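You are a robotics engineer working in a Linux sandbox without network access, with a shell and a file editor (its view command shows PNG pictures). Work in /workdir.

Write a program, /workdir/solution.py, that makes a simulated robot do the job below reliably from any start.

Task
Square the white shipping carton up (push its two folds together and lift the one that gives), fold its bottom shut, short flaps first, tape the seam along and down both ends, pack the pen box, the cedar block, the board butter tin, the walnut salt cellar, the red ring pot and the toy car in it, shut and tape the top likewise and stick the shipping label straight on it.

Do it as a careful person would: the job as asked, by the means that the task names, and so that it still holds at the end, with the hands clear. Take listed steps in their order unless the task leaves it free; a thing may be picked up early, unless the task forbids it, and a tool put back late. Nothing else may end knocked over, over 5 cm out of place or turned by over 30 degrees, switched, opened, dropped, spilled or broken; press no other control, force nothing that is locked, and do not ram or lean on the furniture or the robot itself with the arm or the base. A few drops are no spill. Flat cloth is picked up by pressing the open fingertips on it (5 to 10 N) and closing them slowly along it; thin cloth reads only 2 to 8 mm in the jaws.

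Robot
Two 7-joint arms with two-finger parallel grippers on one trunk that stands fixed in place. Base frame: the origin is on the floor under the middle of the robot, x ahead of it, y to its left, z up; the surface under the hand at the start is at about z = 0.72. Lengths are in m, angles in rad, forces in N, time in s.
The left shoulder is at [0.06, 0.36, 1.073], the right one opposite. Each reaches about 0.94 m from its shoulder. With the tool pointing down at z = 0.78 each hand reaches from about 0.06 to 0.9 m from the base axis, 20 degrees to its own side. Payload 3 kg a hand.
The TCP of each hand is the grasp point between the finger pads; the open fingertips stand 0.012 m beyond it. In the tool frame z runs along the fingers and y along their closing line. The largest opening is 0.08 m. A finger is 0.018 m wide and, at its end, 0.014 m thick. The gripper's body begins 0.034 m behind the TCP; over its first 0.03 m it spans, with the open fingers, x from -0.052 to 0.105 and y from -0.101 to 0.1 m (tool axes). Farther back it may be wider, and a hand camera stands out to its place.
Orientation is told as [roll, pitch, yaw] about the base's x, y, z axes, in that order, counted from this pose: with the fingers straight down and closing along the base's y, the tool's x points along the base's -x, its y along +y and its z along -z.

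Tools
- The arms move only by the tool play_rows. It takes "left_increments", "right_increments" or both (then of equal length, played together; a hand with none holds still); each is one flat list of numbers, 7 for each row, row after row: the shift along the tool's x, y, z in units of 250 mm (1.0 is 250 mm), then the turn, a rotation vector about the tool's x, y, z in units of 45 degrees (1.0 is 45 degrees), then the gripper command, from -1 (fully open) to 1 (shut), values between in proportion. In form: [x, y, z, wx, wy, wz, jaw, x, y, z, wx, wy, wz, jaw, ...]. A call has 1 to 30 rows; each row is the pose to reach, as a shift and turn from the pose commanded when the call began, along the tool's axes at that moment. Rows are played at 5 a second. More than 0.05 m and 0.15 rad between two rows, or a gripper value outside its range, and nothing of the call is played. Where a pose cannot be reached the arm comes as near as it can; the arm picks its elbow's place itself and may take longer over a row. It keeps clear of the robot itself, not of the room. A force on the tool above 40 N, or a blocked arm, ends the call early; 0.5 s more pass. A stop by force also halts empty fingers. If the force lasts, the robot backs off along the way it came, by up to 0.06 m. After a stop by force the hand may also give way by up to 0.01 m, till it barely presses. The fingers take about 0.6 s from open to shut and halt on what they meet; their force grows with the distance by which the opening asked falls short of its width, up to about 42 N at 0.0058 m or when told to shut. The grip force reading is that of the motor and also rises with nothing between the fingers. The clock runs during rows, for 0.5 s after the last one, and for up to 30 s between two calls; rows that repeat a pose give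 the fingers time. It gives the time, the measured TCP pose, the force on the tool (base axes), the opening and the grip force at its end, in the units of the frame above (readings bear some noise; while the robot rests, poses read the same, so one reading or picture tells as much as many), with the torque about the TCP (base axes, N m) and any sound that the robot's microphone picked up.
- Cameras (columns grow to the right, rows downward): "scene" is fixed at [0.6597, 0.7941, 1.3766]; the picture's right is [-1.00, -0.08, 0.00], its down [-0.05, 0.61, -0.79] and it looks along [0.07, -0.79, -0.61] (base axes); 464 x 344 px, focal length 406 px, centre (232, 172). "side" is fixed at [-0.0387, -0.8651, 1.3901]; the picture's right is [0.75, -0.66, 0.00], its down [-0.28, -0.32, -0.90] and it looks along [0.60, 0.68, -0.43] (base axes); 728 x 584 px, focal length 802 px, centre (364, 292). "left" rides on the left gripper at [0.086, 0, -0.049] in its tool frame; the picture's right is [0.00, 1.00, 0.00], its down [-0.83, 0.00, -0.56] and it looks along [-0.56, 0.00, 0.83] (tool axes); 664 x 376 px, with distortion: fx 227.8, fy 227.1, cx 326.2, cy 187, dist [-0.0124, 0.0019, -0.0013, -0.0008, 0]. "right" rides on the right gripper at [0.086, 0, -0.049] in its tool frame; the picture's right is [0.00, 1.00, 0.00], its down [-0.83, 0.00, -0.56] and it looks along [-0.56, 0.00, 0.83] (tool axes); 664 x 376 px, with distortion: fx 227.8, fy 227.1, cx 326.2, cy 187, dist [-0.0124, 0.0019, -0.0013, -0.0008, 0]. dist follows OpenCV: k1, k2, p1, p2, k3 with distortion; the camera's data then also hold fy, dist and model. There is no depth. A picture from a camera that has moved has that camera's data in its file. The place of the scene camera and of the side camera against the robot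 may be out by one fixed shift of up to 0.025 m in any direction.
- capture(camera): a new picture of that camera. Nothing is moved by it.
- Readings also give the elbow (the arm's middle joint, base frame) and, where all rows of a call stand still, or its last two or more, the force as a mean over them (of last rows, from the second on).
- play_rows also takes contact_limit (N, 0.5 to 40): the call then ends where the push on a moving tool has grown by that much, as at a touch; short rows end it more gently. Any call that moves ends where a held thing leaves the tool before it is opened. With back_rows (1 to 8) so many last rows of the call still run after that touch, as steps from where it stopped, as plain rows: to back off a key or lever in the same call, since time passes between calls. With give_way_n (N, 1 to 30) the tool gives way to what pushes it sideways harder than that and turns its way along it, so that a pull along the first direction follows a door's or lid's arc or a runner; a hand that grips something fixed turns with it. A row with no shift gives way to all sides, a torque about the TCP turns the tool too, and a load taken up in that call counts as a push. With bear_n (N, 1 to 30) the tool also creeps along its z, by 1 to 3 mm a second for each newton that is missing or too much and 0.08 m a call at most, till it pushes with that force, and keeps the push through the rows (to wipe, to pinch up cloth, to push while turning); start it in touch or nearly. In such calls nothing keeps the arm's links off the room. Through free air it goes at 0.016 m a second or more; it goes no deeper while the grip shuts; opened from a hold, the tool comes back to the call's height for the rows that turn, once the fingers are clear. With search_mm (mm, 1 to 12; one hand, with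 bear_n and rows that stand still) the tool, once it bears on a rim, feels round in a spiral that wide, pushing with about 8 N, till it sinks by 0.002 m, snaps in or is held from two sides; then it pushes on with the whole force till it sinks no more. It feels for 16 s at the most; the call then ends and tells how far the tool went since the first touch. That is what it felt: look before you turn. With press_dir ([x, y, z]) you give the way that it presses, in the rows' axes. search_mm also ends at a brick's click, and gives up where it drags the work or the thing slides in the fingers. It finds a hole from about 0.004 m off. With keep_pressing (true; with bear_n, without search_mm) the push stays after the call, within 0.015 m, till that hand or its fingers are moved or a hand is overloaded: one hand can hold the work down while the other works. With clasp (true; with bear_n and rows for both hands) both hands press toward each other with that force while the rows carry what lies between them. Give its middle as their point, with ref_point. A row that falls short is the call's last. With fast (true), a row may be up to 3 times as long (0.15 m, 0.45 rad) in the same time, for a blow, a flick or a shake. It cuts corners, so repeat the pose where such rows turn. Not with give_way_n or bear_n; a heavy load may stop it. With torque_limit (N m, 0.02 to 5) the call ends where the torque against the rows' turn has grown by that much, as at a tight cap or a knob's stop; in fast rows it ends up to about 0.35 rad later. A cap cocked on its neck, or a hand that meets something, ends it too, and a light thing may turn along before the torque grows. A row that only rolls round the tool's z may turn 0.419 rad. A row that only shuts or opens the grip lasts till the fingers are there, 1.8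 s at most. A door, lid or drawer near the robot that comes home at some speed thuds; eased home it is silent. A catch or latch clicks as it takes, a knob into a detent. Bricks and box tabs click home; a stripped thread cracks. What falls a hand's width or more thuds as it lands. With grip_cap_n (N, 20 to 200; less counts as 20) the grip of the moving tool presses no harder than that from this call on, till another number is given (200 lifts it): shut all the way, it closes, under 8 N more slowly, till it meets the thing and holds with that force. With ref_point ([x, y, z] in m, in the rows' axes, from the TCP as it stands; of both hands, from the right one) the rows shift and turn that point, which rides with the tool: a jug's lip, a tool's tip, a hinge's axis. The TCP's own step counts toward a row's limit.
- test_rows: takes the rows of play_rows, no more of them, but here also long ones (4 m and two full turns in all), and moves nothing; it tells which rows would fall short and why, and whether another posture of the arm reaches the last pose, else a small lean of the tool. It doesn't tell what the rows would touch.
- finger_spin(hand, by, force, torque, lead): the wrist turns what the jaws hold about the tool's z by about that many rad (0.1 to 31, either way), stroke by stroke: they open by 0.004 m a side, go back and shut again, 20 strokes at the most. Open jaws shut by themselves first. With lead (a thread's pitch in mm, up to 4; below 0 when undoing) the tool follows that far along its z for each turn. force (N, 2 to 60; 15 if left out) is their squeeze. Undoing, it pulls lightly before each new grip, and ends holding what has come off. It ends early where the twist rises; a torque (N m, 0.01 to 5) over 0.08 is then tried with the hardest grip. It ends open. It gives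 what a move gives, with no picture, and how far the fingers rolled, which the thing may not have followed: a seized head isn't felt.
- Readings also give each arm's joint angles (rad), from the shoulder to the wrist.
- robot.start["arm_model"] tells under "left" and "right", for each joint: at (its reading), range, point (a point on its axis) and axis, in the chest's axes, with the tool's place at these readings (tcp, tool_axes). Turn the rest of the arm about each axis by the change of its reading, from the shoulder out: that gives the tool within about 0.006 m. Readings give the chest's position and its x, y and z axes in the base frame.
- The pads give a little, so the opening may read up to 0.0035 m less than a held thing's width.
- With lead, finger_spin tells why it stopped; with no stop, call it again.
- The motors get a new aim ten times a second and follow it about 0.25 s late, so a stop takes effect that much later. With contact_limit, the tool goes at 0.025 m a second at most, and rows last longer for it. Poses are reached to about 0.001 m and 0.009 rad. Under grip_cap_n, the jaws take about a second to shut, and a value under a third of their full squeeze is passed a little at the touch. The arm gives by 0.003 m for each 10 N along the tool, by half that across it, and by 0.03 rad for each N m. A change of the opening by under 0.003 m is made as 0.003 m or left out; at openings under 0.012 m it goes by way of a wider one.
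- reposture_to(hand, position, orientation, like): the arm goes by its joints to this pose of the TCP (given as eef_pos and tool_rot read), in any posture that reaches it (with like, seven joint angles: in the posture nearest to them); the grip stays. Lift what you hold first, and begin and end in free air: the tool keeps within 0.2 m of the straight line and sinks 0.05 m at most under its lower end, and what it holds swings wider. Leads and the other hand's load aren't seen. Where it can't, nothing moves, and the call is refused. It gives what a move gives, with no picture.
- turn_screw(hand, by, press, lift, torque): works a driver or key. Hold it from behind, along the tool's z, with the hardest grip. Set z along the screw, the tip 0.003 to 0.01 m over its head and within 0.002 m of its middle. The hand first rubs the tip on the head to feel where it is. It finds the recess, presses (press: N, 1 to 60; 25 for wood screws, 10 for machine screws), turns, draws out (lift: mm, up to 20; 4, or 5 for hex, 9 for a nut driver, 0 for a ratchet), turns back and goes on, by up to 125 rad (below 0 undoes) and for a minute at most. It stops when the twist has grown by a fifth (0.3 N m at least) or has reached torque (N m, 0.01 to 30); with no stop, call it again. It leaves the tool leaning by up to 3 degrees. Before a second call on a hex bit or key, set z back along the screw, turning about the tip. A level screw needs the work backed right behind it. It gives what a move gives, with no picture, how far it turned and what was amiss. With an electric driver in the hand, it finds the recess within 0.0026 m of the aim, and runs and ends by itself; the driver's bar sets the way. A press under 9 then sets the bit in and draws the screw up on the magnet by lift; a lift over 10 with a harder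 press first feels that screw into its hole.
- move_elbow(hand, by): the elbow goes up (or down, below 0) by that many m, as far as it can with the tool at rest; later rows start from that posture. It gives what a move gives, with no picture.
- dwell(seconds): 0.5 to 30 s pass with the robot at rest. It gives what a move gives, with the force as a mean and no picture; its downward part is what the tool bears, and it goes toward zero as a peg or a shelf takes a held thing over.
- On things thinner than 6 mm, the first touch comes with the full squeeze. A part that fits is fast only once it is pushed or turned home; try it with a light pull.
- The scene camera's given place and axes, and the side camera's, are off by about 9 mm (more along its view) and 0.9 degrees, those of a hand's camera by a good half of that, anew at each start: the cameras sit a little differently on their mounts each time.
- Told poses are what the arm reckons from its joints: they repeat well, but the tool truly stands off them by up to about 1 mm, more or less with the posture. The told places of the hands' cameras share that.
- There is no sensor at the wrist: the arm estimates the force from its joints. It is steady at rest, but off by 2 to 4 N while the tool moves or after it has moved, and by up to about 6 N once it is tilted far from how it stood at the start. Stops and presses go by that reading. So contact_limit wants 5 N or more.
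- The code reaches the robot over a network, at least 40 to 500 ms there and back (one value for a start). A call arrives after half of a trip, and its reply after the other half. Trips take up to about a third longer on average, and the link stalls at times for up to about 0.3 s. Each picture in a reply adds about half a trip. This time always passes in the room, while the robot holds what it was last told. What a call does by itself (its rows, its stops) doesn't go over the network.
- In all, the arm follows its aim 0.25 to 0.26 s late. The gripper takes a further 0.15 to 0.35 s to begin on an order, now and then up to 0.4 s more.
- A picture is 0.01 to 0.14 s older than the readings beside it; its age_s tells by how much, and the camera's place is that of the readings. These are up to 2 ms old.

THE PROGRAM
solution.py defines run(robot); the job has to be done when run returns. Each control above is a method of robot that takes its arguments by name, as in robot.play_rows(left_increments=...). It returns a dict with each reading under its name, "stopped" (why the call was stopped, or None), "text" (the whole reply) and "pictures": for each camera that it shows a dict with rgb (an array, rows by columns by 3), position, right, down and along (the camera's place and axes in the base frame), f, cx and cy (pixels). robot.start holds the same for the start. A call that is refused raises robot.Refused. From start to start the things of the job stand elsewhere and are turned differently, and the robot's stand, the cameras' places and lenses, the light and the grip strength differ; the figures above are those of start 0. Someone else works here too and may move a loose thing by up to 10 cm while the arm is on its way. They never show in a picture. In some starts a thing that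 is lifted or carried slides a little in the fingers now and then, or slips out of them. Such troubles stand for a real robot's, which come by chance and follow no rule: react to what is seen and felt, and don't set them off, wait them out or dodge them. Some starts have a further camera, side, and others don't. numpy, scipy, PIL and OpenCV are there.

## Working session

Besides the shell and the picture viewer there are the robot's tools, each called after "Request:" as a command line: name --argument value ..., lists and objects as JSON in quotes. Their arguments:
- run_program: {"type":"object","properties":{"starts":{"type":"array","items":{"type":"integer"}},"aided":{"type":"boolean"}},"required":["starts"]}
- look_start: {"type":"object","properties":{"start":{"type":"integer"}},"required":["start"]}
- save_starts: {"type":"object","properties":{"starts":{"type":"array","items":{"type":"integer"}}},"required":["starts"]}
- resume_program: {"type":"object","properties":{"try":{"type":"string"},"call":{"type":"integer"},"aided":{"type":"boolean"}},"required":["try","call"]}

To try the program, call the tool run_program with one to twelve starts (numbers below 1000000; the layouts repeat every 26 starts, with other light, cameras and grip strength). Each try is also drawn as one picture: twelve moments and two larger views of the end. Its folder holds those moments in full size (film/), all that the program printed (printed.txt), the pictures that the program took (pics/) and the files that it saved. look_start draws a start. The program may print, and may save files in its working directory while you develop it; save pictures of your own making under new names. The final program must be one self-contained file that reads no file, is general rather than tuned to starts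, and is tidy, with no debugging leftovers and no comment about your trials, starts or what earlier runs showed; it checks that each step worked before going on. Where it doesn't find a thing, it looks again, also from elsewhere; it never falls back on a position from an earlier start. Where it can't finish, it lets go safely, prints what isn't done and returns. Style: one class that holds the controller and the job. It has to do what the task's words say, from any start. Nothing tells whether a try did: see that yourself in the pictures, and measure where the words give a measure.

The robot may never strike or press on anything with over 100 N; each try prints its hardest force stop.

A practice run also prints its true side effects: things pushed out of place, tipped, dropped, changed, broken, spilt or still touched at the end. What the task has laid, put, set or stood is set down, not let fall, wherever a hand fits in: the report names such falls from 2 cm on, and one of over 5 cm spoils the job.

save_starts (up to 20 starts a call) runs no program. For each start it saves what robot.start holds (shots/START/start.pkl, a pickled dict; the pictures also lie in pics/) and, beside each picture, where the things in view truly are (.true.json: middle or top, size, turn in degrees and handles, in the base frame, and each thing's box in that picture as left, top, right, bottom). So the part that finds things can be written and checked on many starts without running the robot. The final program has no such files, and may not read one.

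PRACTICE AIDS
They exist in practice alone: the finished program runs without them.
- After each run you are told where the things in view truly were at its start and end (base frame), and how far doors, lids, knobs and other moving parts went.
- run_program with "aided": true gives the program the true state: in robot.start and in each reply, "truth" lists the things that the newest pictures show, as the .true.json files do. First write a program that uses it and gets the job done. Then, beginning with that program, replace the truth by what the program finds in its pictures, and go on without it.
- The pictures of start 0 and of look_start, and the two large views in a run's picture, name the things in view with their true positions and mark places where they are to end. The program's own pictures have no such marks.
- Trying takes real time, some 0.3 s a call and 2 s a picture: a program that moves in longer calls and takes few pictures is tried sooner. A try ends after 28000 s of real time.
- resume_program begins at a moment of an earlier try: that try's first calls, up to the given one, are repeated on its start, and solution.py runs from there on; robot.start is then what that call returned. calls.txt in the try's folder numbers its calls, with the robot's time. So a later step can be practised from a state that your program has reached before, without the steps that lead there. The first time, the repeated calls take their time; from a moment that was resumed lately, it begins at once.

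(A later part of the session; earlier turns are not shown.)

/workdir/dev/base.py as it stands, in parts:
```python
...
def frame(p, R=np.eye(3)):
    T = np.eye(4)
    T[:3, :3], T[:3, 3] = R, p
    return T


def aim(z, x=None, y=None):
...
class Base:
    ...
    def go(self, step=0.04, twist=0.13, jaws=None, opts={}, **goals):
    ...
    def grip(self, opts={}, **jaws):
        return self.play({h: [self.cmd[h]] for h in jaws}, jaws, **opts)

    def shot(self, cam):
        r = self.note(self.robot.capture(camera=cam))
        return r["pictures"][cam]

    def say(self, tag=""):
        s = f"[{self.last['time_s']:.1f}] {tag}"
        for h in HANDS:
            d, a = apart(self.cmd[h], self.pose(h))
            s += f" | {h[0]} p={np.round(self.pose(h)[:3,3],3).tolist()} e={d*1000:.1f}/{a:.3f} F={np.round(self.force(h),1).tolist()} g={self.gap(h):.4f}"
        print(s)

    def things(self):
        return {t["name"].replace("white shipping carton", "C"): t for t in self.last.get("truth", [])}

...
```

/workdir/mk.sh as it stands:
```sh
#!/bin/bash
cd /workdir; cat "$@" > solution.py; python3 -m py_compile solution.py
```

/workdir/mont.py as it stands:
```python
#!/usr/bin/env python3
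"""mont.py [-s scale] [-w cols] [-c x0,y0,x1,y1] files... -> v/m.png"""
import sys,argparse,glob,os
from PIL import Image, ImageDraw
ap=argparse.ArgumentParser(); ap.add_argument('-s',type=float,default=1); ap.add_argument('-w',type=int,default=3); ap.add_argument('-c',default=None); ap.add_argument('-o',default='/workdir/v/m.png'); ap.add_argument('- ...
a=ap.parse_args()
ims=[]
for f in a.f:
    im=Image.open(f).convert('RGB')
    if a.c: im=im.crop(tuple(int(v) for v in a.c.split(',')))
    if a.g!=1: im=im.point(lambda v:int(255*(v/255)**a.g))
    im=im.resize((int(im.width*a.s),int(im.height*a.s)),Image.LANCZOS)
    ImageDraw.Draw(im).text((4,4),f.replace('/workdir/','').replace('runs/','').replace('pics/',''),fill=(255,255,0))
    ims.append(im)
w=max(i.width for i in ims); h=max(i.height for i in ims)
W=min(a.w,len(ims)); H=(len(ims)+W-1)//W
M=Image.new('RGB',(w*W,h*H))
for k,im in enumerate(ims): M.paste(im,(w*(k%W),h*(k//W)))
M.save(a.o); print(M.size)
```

Request:
run_program --starts '[9]' --aided true

```text
start 9: the program ran to its end; ended at 16 s after 14 calls; force stops 0; side effects: wj label is still touched; picture: runs/033_start9/film.png
truly, at the start (base frame, m): white shipping carton middle [0.74, -0.035, 0.722], turned -90.0 degrees; pen box middle [0.887, 0.225, 0.747], turned -89.0 degrees; white shipping carton inside top [0.695, -0.035, 0.808], turned -90.0 degrees; cedar block middle [0.72, 0.181, 0.746], turned -93.0 degrees; board butter tin middle [0.805, 0.273, 0.748], turned -90.0 degrees; walnut salt cellar middle [0.805, 0.179, 0.753], turned -90.0 degrees; red ring pot middle [0.72, 0.275, 0.752], turned -90.0 degrees; toy car middle [0.645, 0.225, 0.752], turned -86.0 degrees; shipping label middle [0.924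, -0.32, 0.795], turned -90.0 degrees; white shipping carton back bottom flap middle [0.646, -0.205, 0.732], turned to 0.0 degrees (shut 90.0, open 0.0); white shipping carton right bottom flap middle [0.65, -0.24, 0.725], turned to -0.0 degrees (shut 90.0, open 0.0); white shipping carton back wall middle [0.74, -0.205, 0.732], turned to 178.0 degrees (shut 90.0, open 0.0); white shipping carton right wall middle [0.74, -0.24, 0.725], turned to 2.0 degrees (shut 90.0, open 0.0); white shipping carton front bottom flap middle [0.646, -0.035, 0.722], turned to 0.0 degrees (shut 90.0, open 0.0); order board middle [0.765, 0.225, 0.727], turned -90.0 degrees; white shipping carton left bottom flap middle [0.65, 0.0, 0.729], turned to 0.0 degrees (shut 90.0, open 0.0)
truly, at the end (base frame, m): white shipping carton middle [0.737, -0.035, 0.722], turned -89.0 degrees; pen box middle [0.887, 0.225, 0.747], turned -89.0 degrees; white shipping carton inside top [0.693, -0.037, 0.808], turned -89.0 degrees; cedar block middle [0.72, 0.181, 0.746], turned -93.0 degrees; board butter tin middle [0.805, 0.273, 0.748], turned -90.0 degrees; walnut salt cellar middle [0.805, 0.179, 0.753], turned -90.0 degrees; red ring pot middle [0.72, 0.275, 0.752], turned -90.0 degrees; toy car middle [0.645, 0.225, 0.752], turned -86.0 degrees; shipping label middle [0.869, -0.32, 0.823], turned -90.0 degrees; white shipping carton left wall middle [0.737, 0.0, 0.729], turned to 2.0 degrees (shut 90.0, open 0.0); white shipping carton right top flap middle [0.832, -0.238, 0.725], turned to -0.0 degrees (shut 90.0, open 0.0); label feeder middle [0.95, -0.32, 0.757], turned -90.0 degrees; red tape gun middle [0.77, -0.45, 0.749], turned 0.0 degrees; white shipping carton right wall middle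 [0.743, -0.241, 0.725], turned to 2.0 degrees (shut 90.0, open 0.0); white shipping carton back top flap middle [0.835, -0.203, 0.732], turned to 0.0 degrees (shut 90.0, open 0.0); white shipping carton front top flap middle [0.831, -0.033, 0.722], turned to 0.0 degrees (shut 90.0, open 0.0)
truly, parts that move: white shipping carton back bottom flap turns from 90 (shut) to 0 (open) degrees: 0 at the start, 0 to 0 on the way, 0 at the end; white shipping carton right bottom flap turns from 90 (shut) to 0 (open) degrees: -0 at the start, -0 to -0 on the way, -0 at the end; white shipping carton back wall turns from 90 (shut) to 0 (open) degrees: 178 at the start, 178 to 178 on the way, 178 at the end; white shipping carton right wall turns from 90 (shut) to 0 (open) degrees: 2 at the start, 2 to 2 on the way, 2 at the end; white shipping carton front bottom flap turns from 90 (shut) to 0 (open) degrees: 0 at the start, 0 to 0 on the way, 0 at the end; white shipping carton left bottom flap turns from 90 (shut) to 0 (open) degrees: 0 at the start, 0 to 0 on the way, 0 at the end; white shipping carton left wall turns from 90 (shut) to 0 (open) degrees: 2 at the start, 2 to 2 on the way, 2 at the end; white shipping carton front top flap turns from 90 (shut) to 0 (open) degrees: 0 at the start, 0 to 0 on the way, 0 at the end
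repose right None [-0.88, 0.888, 1.004, 1.847, -2.525, 0.471, 0.325] [0.0008 0.0046]
[9.4] pre | l p=[0.74, -0.059, 0.86] e=0.8/0.005 F=[2.8, -2.9, 2.0] g=0.0800 | r p=[0.839, -0.32, 0.797] e=0.6/0.005 F=[-1.3, 0.5, 0.0] g=0.0250
     [('shipping label', [0.924, -0.32, 0.795], [0.076, 0.114, 0.0], -90.0, 0, [0.794, 0.796]), ('label feeder', [0.95, -0.32, 0.757], [0.12, 0.118, 0.075], -90.0, 0, [0.72, 0.795])]
[10.9] at | l p=[0.74, -0.06, 0.86] e=0.4/0.006 F=[2.9, -3.1, 2.1] g=0.0800 | r p=[0.874, -0.32, 0.797] e=0.5/0.003 F=[-2.3, -0.8, 0.4] g=0.0250
     [('shipping label', [0.924, -0.32, 0.795], [0.076, 0.114, 0.0], -90.0, 0, [0.794, 0.796]), ('label feeder', [0.95, -0.32, 0.757], [0.12, 0.118, 0.075], -90.0, 0, [0.72, 0.795])]
[12.9] pinched | l p=[0.74, -0.06, 0.86] e=0.6/0.004 F=[2.9, -3.4, 1.9] g=0.0800 | r p=[0.874, -0.32, 0.804] e=7.4/0.021 F=[-5.2, -0.9, 14.4] g=0.0040
     [('shipping label', [0.925, -0.32, 0.8], [0.076, 0.114, 0.0], -90.0, 0, [0.795, 0.806]), ('label feeder', [0.95, -0.32, 0.757], [0.12, 0.118, 0.075], -90.0, 0, [0.72, 0.795])]
[14.3] pull | l p=[0.74, -0.06, 0.86] e=0.2/0.004 F=[3.1, -2.9, 1.8] g=0.0800 | r p=[0.86, -0.32, 0.812] e=1.6/0.009 F=[0.1, 1.3, 3.8] g=0.0004
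     [('shipping label', [0.898, -0.32, 0.824], [0.076, 0.114, 0.0], -90.0, 57, [0.795, 0.854]), ('label feeder', [0.95, -0.32, 0.757], [0.12, 0.118, 0.075], -90.0, 0, [0.72, 0.795])]
[16.1] pull2 | l p=[0.74, -0.06, 0.86] e=0.2/0.004 F=[2.8, -3.3, 2.4] g=0.0800 | r p=[0.82, -0.32, 0.85] e=0.7/0.002 F=[-1.4, 0.5, 0.2] g=0.0004
     [('shipping label', [0.869, -0.32, 0.823], [0.076, 0.114, 0.0], -90.0, 30, [0.795, 0.85]), ('label feeder', [0.95, -0.32, 0.757], [0.12, 0.118, 0.075], -90.0, 0, [0.72, 0.795])]
```

```bash
cd /workdir; python3 mont.py -w 3 -s 0.95 -g 0.75 $(ls runs/033_start9/pics/*.png | grep -v 000_)
```

```text
(2073, 1108)
```

View /workdir/v/m.png

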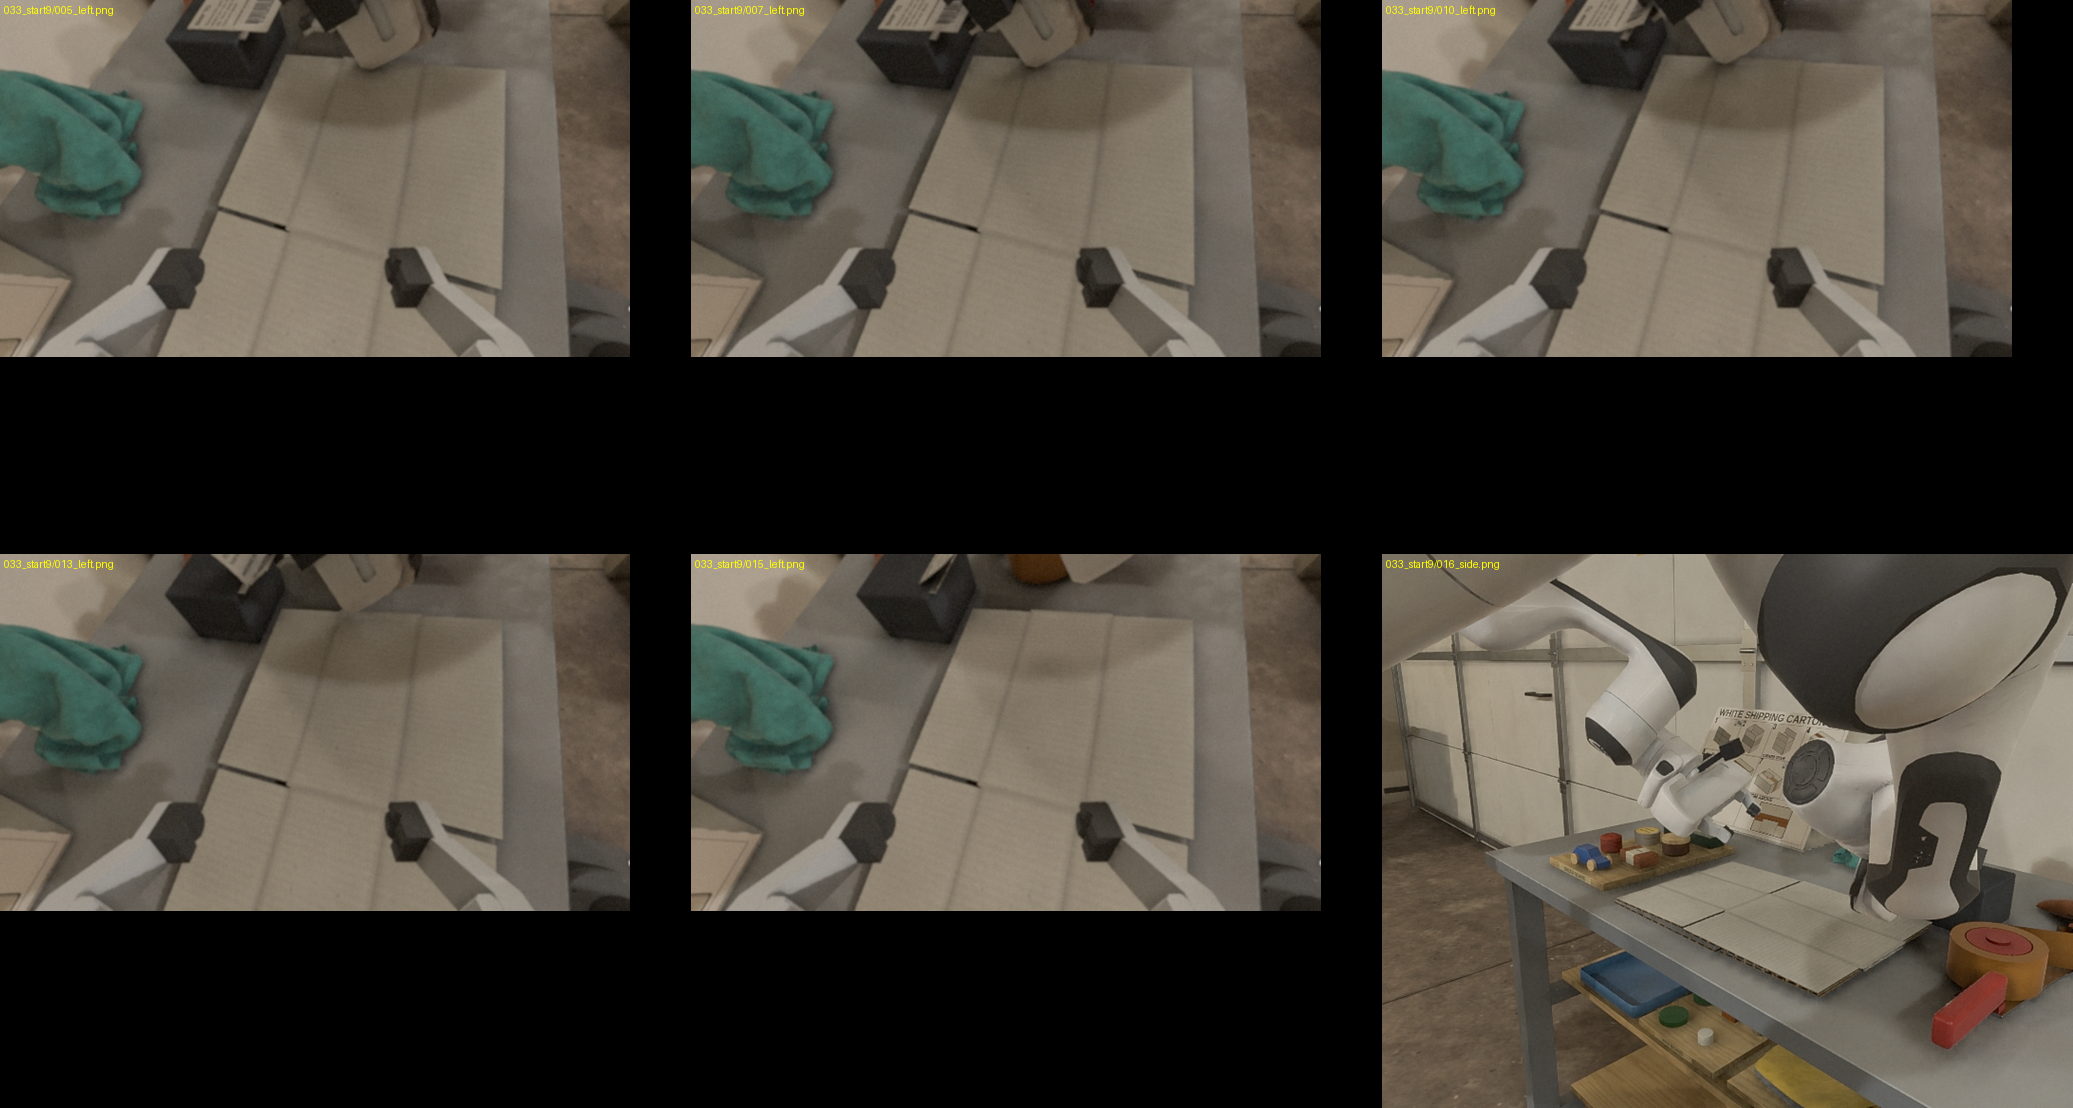

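```bash
cd /workdir; cat > dev/e19.py <<'E'
def run(robot):
    b = Base(robot); b.jaw['right']=0
    def st(t='',cams=('left',)):
        b.say(t)
        for cam in cams: b.shot(cam)
        print('    ',[(t['centre'],t.get('yaw'),t.get('tilt'),t.get('foot_top_z')) for n,t in b.things().items() if 'ng label' in n])
    def P(x,zz,th,y=-0.17):
        th=math.radians(th); return frame([x,y,zz],aim([math.cos(th),0,-math.sin(th)],x=-Y))
    b.go(left=frame([0.74,0.06,0.82],aim([0.0,-0.95,-0.25],x=Z)),right=[P(.78,.88,35,-.32),P(.70,.88,40)]); st('over')
    b.go(right=P(.70,.808,40),step=0.01); st('near')
    b.go(right=P(.70,.800,40),step=0.002); st('touch')
    b.grip(right=0.012); st('open')
    b.go(right=P(.685,.775,50),step=0.004,jaws=dict(right=0.02)); st('lower')
    b.go(right=P(.678,.762,58),step=0.004); st('lower2')
    b.go(right=P(.65,.765,58),step=0.004); st('out')
E
./mk.sh dev/base.py dev/e19.py
```

```text
(no output)
```

Request:
resume_program --try "033_start9" --call 14 --aided true

```text
start 9: the program ran to its end; ended at 30 s after 14 calls; force stops 0; side effects: wj label is still touched; picture: runs/034_start9/film.png
truly, at the start (base frame, m): white shipping carton middle [0.74, -0.035, 0.722], turned -90.0 degrees; pen box middle [0.887, 0.225, 0.747], turned -89.0 degrees; white shipping carton inside top [0.695, -0.035, 0.808], turned -90.0 degrees; cedar block middle [0.72, 0.181, 0.746], turned -93.0 degrees; board butter tin middle [0.805, 0.273, 0.748], turned -90.0 degrees; walnut salt cellar middle [0.805, 0.179, 0.753], turned -90.0 degrees; red ring pot middle [0.72, 0.275, 0.752], turned -90.0 degrees; toy car middle [0.645, 0.225, 0.752], turned -86.0 degrees; shipping label middle [0.924, -0.32, 0.795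], turned -90.0 degrees; white shipping carton back bottom flap middle [0.646, -0.205, 0.732], turned to 0.0 degrees (shut 90.0, open 0.0); white shipping carton right bottom flap middle [0.65, -0.24, 0.725], turned to -0.0 degrees (shut 90.0, open 0.0); white shipping carton back wall middle [0.74, -0.205, 0.732], turned to 178.0 degrees (shut 90.0, open 0.0); white shipping carton right wall middle [0.74, -0.24, 0.725], turned to 2.0 degrees (shut 90.0, open 0.0); white shipping carton front bottom flap middle [0.646, -0.035, 0.722], turned to 0.0 degrees (shut 90.0, open 0.0); order board middle [0.765, 0.225, 0.727], turned -90.0 degrees; white shipping carton left bottom flap middle [0.65, 0.0, 0.729], turned to 0.0 degrees (shut 90.0, open 0.0)
truly, at the end (base frame, m): pen box middle [0.887, 0.225, 0.747], turned -89.0 degrees; white shipping carton inside top [0.693, -0.037, 0.808], turned -89.0 degrees; cedar block middle [0.72, 0.181, 0.746], turned -93.0 degrees; board butter tin middle [0.805, 0.273, 0.748], turned -90.0 degrees; walnut salt cellar middle [0.805, 0.179, 0.753], turned -90.0 degrees; red ring pot middle [0.72, 0.275, 0.752], turned -90.0 degrees; toy car middle [0.645, 0.225, 0.752], turned -86.0 degrees; shipping label middle [0.696, -0.17, 0.748], turned -91.0 degrees; white shipping carton back bottom flap middle [0.648, -0.208, 0.732], turned to 0.0 degrees (shut 90.0, open 0.0); white shipping carton right bottom flap middle [0.653, -0.243, 0.725], turned to -0.0 degrees (shut 90.0, open 0.0); white shipping carton back wall middle [0.742, -0.205, 0.732], turned to 178.0 degrees (shut 90.0, open 0.0); white shipping carton left wall middle [0.737, 0.0, 0.729], turned to 2.0 degrees (shut 90.0, open 0.0); white shipping carton right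 wall middle [0.743, -0.241, 0.725], turned to 2.0 degrees (shut 90.0, open 0.0); white shipping carton left top flap middle [0.826, 0.002, 0.729], turned to 0.0 degrees (shut 90.0, open 0.0); white shipping carton front bottom flap middle [0.644, -0.038, 0.722], turned to 0.0 degrees (shut 90.0, open 0.0); white shipping carton left bottom flap middle [0.647, -0.003, 0.729], turned to 0.0 degrees (shut 90.0, open 0.0)
truly, parts that move: white shipping carton back bottom flap turns from 90 (shut) to 0 (open) degrees: 0 at the start, 0 to 0 on the way, 0 at the end; white shipping carton right bottom flap turns from 90 (shut) to 0 (open) degrees: -0 at the start, -0 to -0 on the way, -0 at the end; white shipping carton back wall turns from 90 (shut) to 0 (open) degrees: 178 at the start, 178 to 178 on the way, 178 at the end; white shipping carton right wall turns from 90 (shut) to 0 (open) degrees: 2 at the start, 2 to 2 on the way, 2 at the end; white shipping carton front bottom flap turns from 90 (shut) to 0 (open) degrees: 0 at the start, 0 to 0 on the way, 0 at the end; white shipping carton left bottom flap turns from 90 (shut) to 0 (open) degrees: 0 at the start, 0 to 0 on the way, 0 at the end; white shipping carton left wall turns from 90 (shut) to 0 (open) degrees: 2 at the start, 2 to 2 on the way, 2 at the end; white shipping carton front top flap turns from 90 (shut) to 0 (open) degrees: 0 at the start, 0 to 0 on the way, 0 at the end
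[18.7] over | l p=[0.74, 0.059, 0.82] e=1.1/0.008 F=[1.7, -3.9, -0.4] g=0.0800 | r p=[0.7, -0.17, 0.881] e=1.0/0.007 F=[-2.3, -2.0, -0.1] g=0.0004
     [([0.737, -0.17, 0.839], -90.0, 51, [0.796, 0.882])]
[20.9] near | l p=[0.74, 0.06, 0.82] e=0.4/0.009 F=[2.0, -4.1, -0.5] g=0.0800 | r p=[0.7, -0.17, 0.809] e=0.9/0.006 F=[-2.2, 0.0, 2.0] g=0.0004
     [([0.743, -0.17, 0.771], -90.0, 43, [0.733, 0.809])]
[22.6] touch | l p=[0.74, 0.06, 0.82] e=0.5/0.009 F=[2.0, -4.1, -0.5] g=0.0800 | r p=[0.7, -0.17, 0.801] e=1.5/0.006 F=[-0.6, -0.9, 0.8] g=0.0004
     [([0.745, -0.17, 0.768], -90.0, 38, [0.733, 0.802])]
[23.8] open | l p=[0.74, 0.06, 0.82] e=0.5/0.009 F=[2.0, -4.2, -0.4] g=0.0800 | r p=[0.7, -0.17, 0.801] e=1.5/0.006 F=[-0.6, -0.9, 0.9] g=0.0123
     [([0.743, -0.169, 0.765], -90.0, 35, [0.733, 0.798])]
[26.0] lower | l p=[0.74, 0.06, 0.82] e=0.4/0.009 F=[1.8, -4.0, -0.3] g=0.0800 | r p=[0.685, -0.169, 0.776] e=1.0/0.002 F=[-0.6, -0.9, 0.3] g=0.0204
     [([0.731, -0.17, 0.752], -90.0, 19, [0.733, 0.771])]
[27.5] lower2 | l p=[0.74, 0.06, 0.82] e=0.4/0.009 F=[1.9, -4.1, -0.2] g=0.0800 | r p=[0.679, -0.17, 0.763] e=1.3/0.003 F=[-0.6, -0.8, -0.3] g=0.0204
     [([0.725, -0.17, 0.746], -91.0, 13, [0.733, 0.759])]
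[29.7] out | l p=[0.74, 0.06, 0.82] e=0.5/0.008 F=[2.4, -4.3, -0.1] g=0.0800 | r p=[0.65, -0.17, 0.767] e=1.7/0.004 F=[-1.3, 0.3, 0.2] g=0.0204
     [([0.696, -0.17, 0.748], -91.0, 15, [0.733, 0.762])]
```

```bash
cd /workdir; python3 mont.py -w 4 -s 1.3 -c 160,20,520,260 -g 0.75 $(ls $(ls -d runs/* | tail -1)/pics/*left.png | tail -7)
```

```text
(1872, 624)
```

View /workdir/v/m.png

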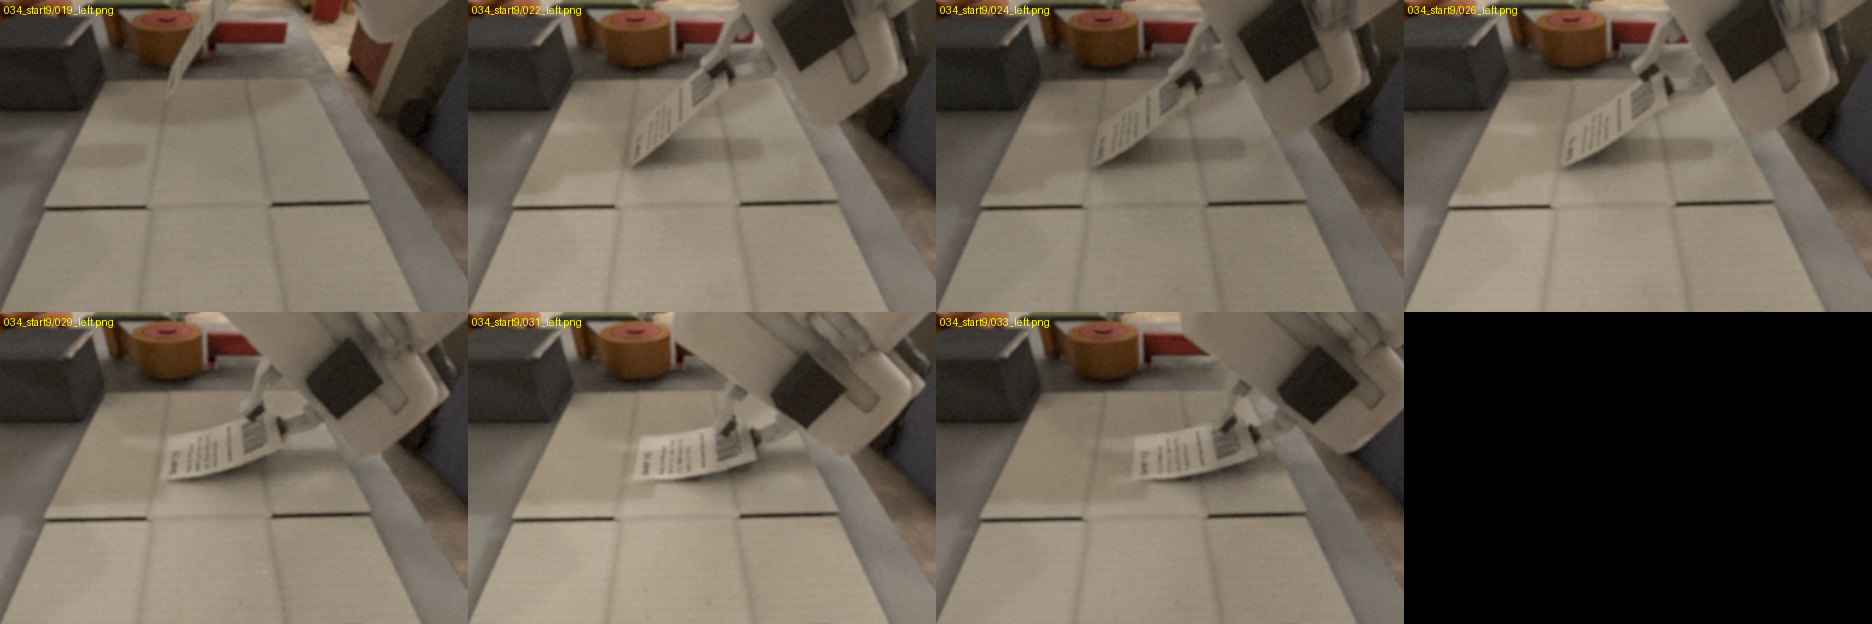

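```bash
cd /workdir; ls dev runs; cat dev/base.py
```

```text
dev:
base.py
cam.py
e1.py
e10.py
e11.py
e12.py
e13.py
e14.py
e15.py
e16.py
e17.py
e18.py
e19.py
e2.py
e3.py
e4.py
e5.py
e6.py
e7.py
e8.py
e9.py
k20.py
k21.py
k22.py
k23.py
k24.py
kin.py
lay.py
t1.py

runs:
003_start9
004_start6
005_start9
006_start9
007_start9
008_start9
009_start9
010_start9
011_start9
012_start9
013_start9
014_start9
015_start9
016_start9
017_start9
018_start9
019_start9
020_start9
021_start9
022_start9
023_start9
024_start9
025_start9
026_start9
027_start9
028_start9
029_start9
030_start9
031_start9
032_start9
033_start9
034_start9
import math
import numpy as np
import cv2
from scipy.spatial.transform import Rotation as Rot

DOWN = np.diag([-1.0, 1.0, -1.0])
X, Y, Z = np.eye(3)
HANDS = ("left", "right")


def unit(v):
    v = np.asarray(v, float)
    return v / np.linalg.norm(v)


def turn(axis, deg):
    return Rot.from_rotvec(unit(axis) * math.radians(deg)).as_matrix()


def frame(p, R=np.eye(3)):
    T = np.eye(4)
    T[:3, :3], T[:3, 3] = R, p
    return T


def aim(z, x=None, y=None):
    z = unit(z)
    if x is not None:
        y = unit(np.cross(z, x))
    else:
        y = unit(np.asarray(y, float) - z * np.dot(y, z))
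    return np.column_stack([np.cross(y, z), y, z])


def blend(A, B, t):
    w = Rot.from_matrix(A[:3, :3].T @ B[:3, :3]).as_rotvec()
    return frame(A[:3, 3] + t * (B[:3, 3] - A[:3, 3]), A[:3, :3] @ Rot.from_rotvec(w * t).as_matrix())


def apart(A, B):
    return np.linalg.norm(A[:3, 3] - B[:3, 3]), Rot.from_matrix(A[:3, :3].T @ B[:3, :3]).magnitude()


class Base:
    def __init__(self, robot):
        self.robot = robot
        self.last = robot.start
        self.cmd = {h: self.pose(h) for h in HANDS}
        self.jaw = {h: self.last[h + "_finger_gap"] for h in HANDS}

    def pose(self, h):
        return frame(self.last[h + "_eef_pos"], Rot.from_euler("xyz", self.last[h + "_tool_rot"]).as_matrix() @ DOWN)

    def force(self, h):
        return np.array(self.last[h + "_wrist_force"])

    def gap(self, h):
        return self.last[h + "_finger_gap"]

    def note(self, r):
        self.last = {**self.last, **r}
        return r

    def play(self, paths, jaws=None, **opts):
        n = max(len(p) for p in paths.values())
        jaws = jaws or {}
        r = None
        for i in range(0, n, 30):
            args, ends = {}, {}
            for h, path in paths.items():
                self.jaw[h] = jaws.get(h, self.jaw[h])
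                part = [path[min(k, len(path) - 1)] for k in range(i, min(n, i + 30))]
                inv = np.linalg.inv(self.cmd[h])
                rows = []
                for T in part:
                    D = inv @ T
                    rows += [*(D[:3, 3] / 0.25), *(Rot.from_matrix(D[:3, :3]).as_rotvec() / (math.pi / 4)),
                             float(np.clip(1 - self.jaw[h] / 0.04, -1, 1))]
                args[h + "_increments"], ends[h] = [float(v) for v in rows], part[-1]
            r = self.note(self.robot.play_rows(**args, **opts))
            head = r["text"].split("time_s")[0].strip()
            tail = [l for l in r["text"].split("\n") if l and not l.startswith(("left", "right", "chest", "time_s", "stops so far", "stopped"))]
            if tail: print("   TEXT", tail)
            for h in paths:
                self.cmd[h] = self.pose(h) if r["stopped"] else ends[h]
            if r["stopped"]:
                print("STOP", r["stopped"][:90])
                return r["stopped"]
        return None

    def go(self, step=0.04, twist=0.13, jaws=None, opts={}, **goals):
        goals = {h: g if isinstance(g, list) else [g] for h, g in goals.items()}
        legs = max(len(g) for g in goals.values())
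        paths = {h: [] for h in goals}
        at = {h: self.cmd[h] for h in goals}
        for k in range(legs):
            to = {h: g[min(k, len(g) - 1)] for h, g in goals.items()}
            n = max(1, *(math.ceil(max(d / step, a / twist)) for d, a in (apart(at[h], to[h]) for h in goals)))
            for h in goals:
                paths[h] += [blend(at[h], to[h], (i + 1) / n) for i in range(n)]
            at = to
        return self.play(paths, jaws, **opts)

    def grip(self, opts={}, **jaws):
        return self.play({h: [self.cmd[h]] for h in jaws}, jaws, **opts)

    def shot(self, cam):
        r = self.note(self.robot.capture(camera=cam))
        return r["pictures"][cam]

    def say(self, tag=""):
        s = f"[{self.last['time_s']:.1f}] {tag}"
        for h in HANDS:
            d, a = apart(self.cmd[h], self.pose(h))
            s += f" | {h[0]} p={np.round(self.pose(h)[:3,3],3).tolist()} e={d*1000:.1f}/{a:.3f} F={np.round(self.force(h),1).tolist()} g={self.gap(h):.4f}"
        print(s)

    def things(self):
        return {t["name"].replace("white shipping carton", "C"): t for t in self.last.get("truth", [])}

    def truth(self, *keys):
        out = []
        for n, t in self.things().items():
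            if n == "C inside":
                out.append(f"in {t['top']}")
            elif "now" in t:
                out.append(f"{''.join(w[0] for w in n.split()[1:]) if 'flap' in n else n[2:4]+'W'}={t['now']:.0f}")
            elif n == "C" or any(k in n for k in keys):
                out.append(f"{n} {t['centre']} yaw {t.get('yaw')} tilt {t.get('tilt')}")
        print("   T:", "; ".join(sorted(out)))


def cam_pose(at, look, up):
    """tool pose whose camera stands at `at` and looks at `look`"""
    al = unit(np.array(look) - np.array(at))
    rt = unit(np.cross(al, up)); dn = np.cross(al, rt)
    C = frame(at, np.column_stack([rt, dn, al]))
    Ct = frame([0.086, 0, -0.049], np.column_stack([[0, 1, 0], [-0.8267, 0, -0.5626], [-0.5626, 0, 0.8267]]))
    return C @ np.linalg.inv(Ct)


ROLLER = np.array([-0.1745, -0.0335, 0.0])


def gun_pose(c, psi, beta):
    """tool pose with the roller's centre at c"""
    z = np.array([math.cos(math.radians(psi)), math.sin(math.radians(psi)), 0])
    t = np.cross(Z, z)
    R = aim(z, x=t * math.cos(math.radians(beta)) + Z * math.sin(math.radians(beta)))
    return frame(np.array(c) - R @ ROLLER, R)


def rpy(R):
    return [float(v) for v in Rot.from_matrix(R @ DOWN.T).as_euler("xyz")]


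def repose(b, h, T, like=None):
    kw = dict(like=[float(v) for v in like]) if like is not None else {}
    r = b.note(b.robot.reposture_to(hand=h, position=[float(v) for v in T[:3, 3]], orientation=rpy(T[:3, :3]), **kw))
    b.cmd[h] = b.pose(h) if r["stopped"] else T
    print("repose", h, r["stopped"], b.last[h + "_joint angles"], np.round(apart(T, b.pose(h)), 4))


def clasp_pose(side, c, half, roll, gam, yaw=0):
    R = turn(Z, yaw) @ turn(Y, roll) @ aim([0, -side, 0.], x=Z) @ turn(Y, -gam)
    g = math.radians(gam)
    off = 0.012 * math.cos(g) + 0.007 * abs(math.sin(g))
    return frame(np.array(c) + turn(Z, yaw) @ (side * Y * (half + off)), R)
```

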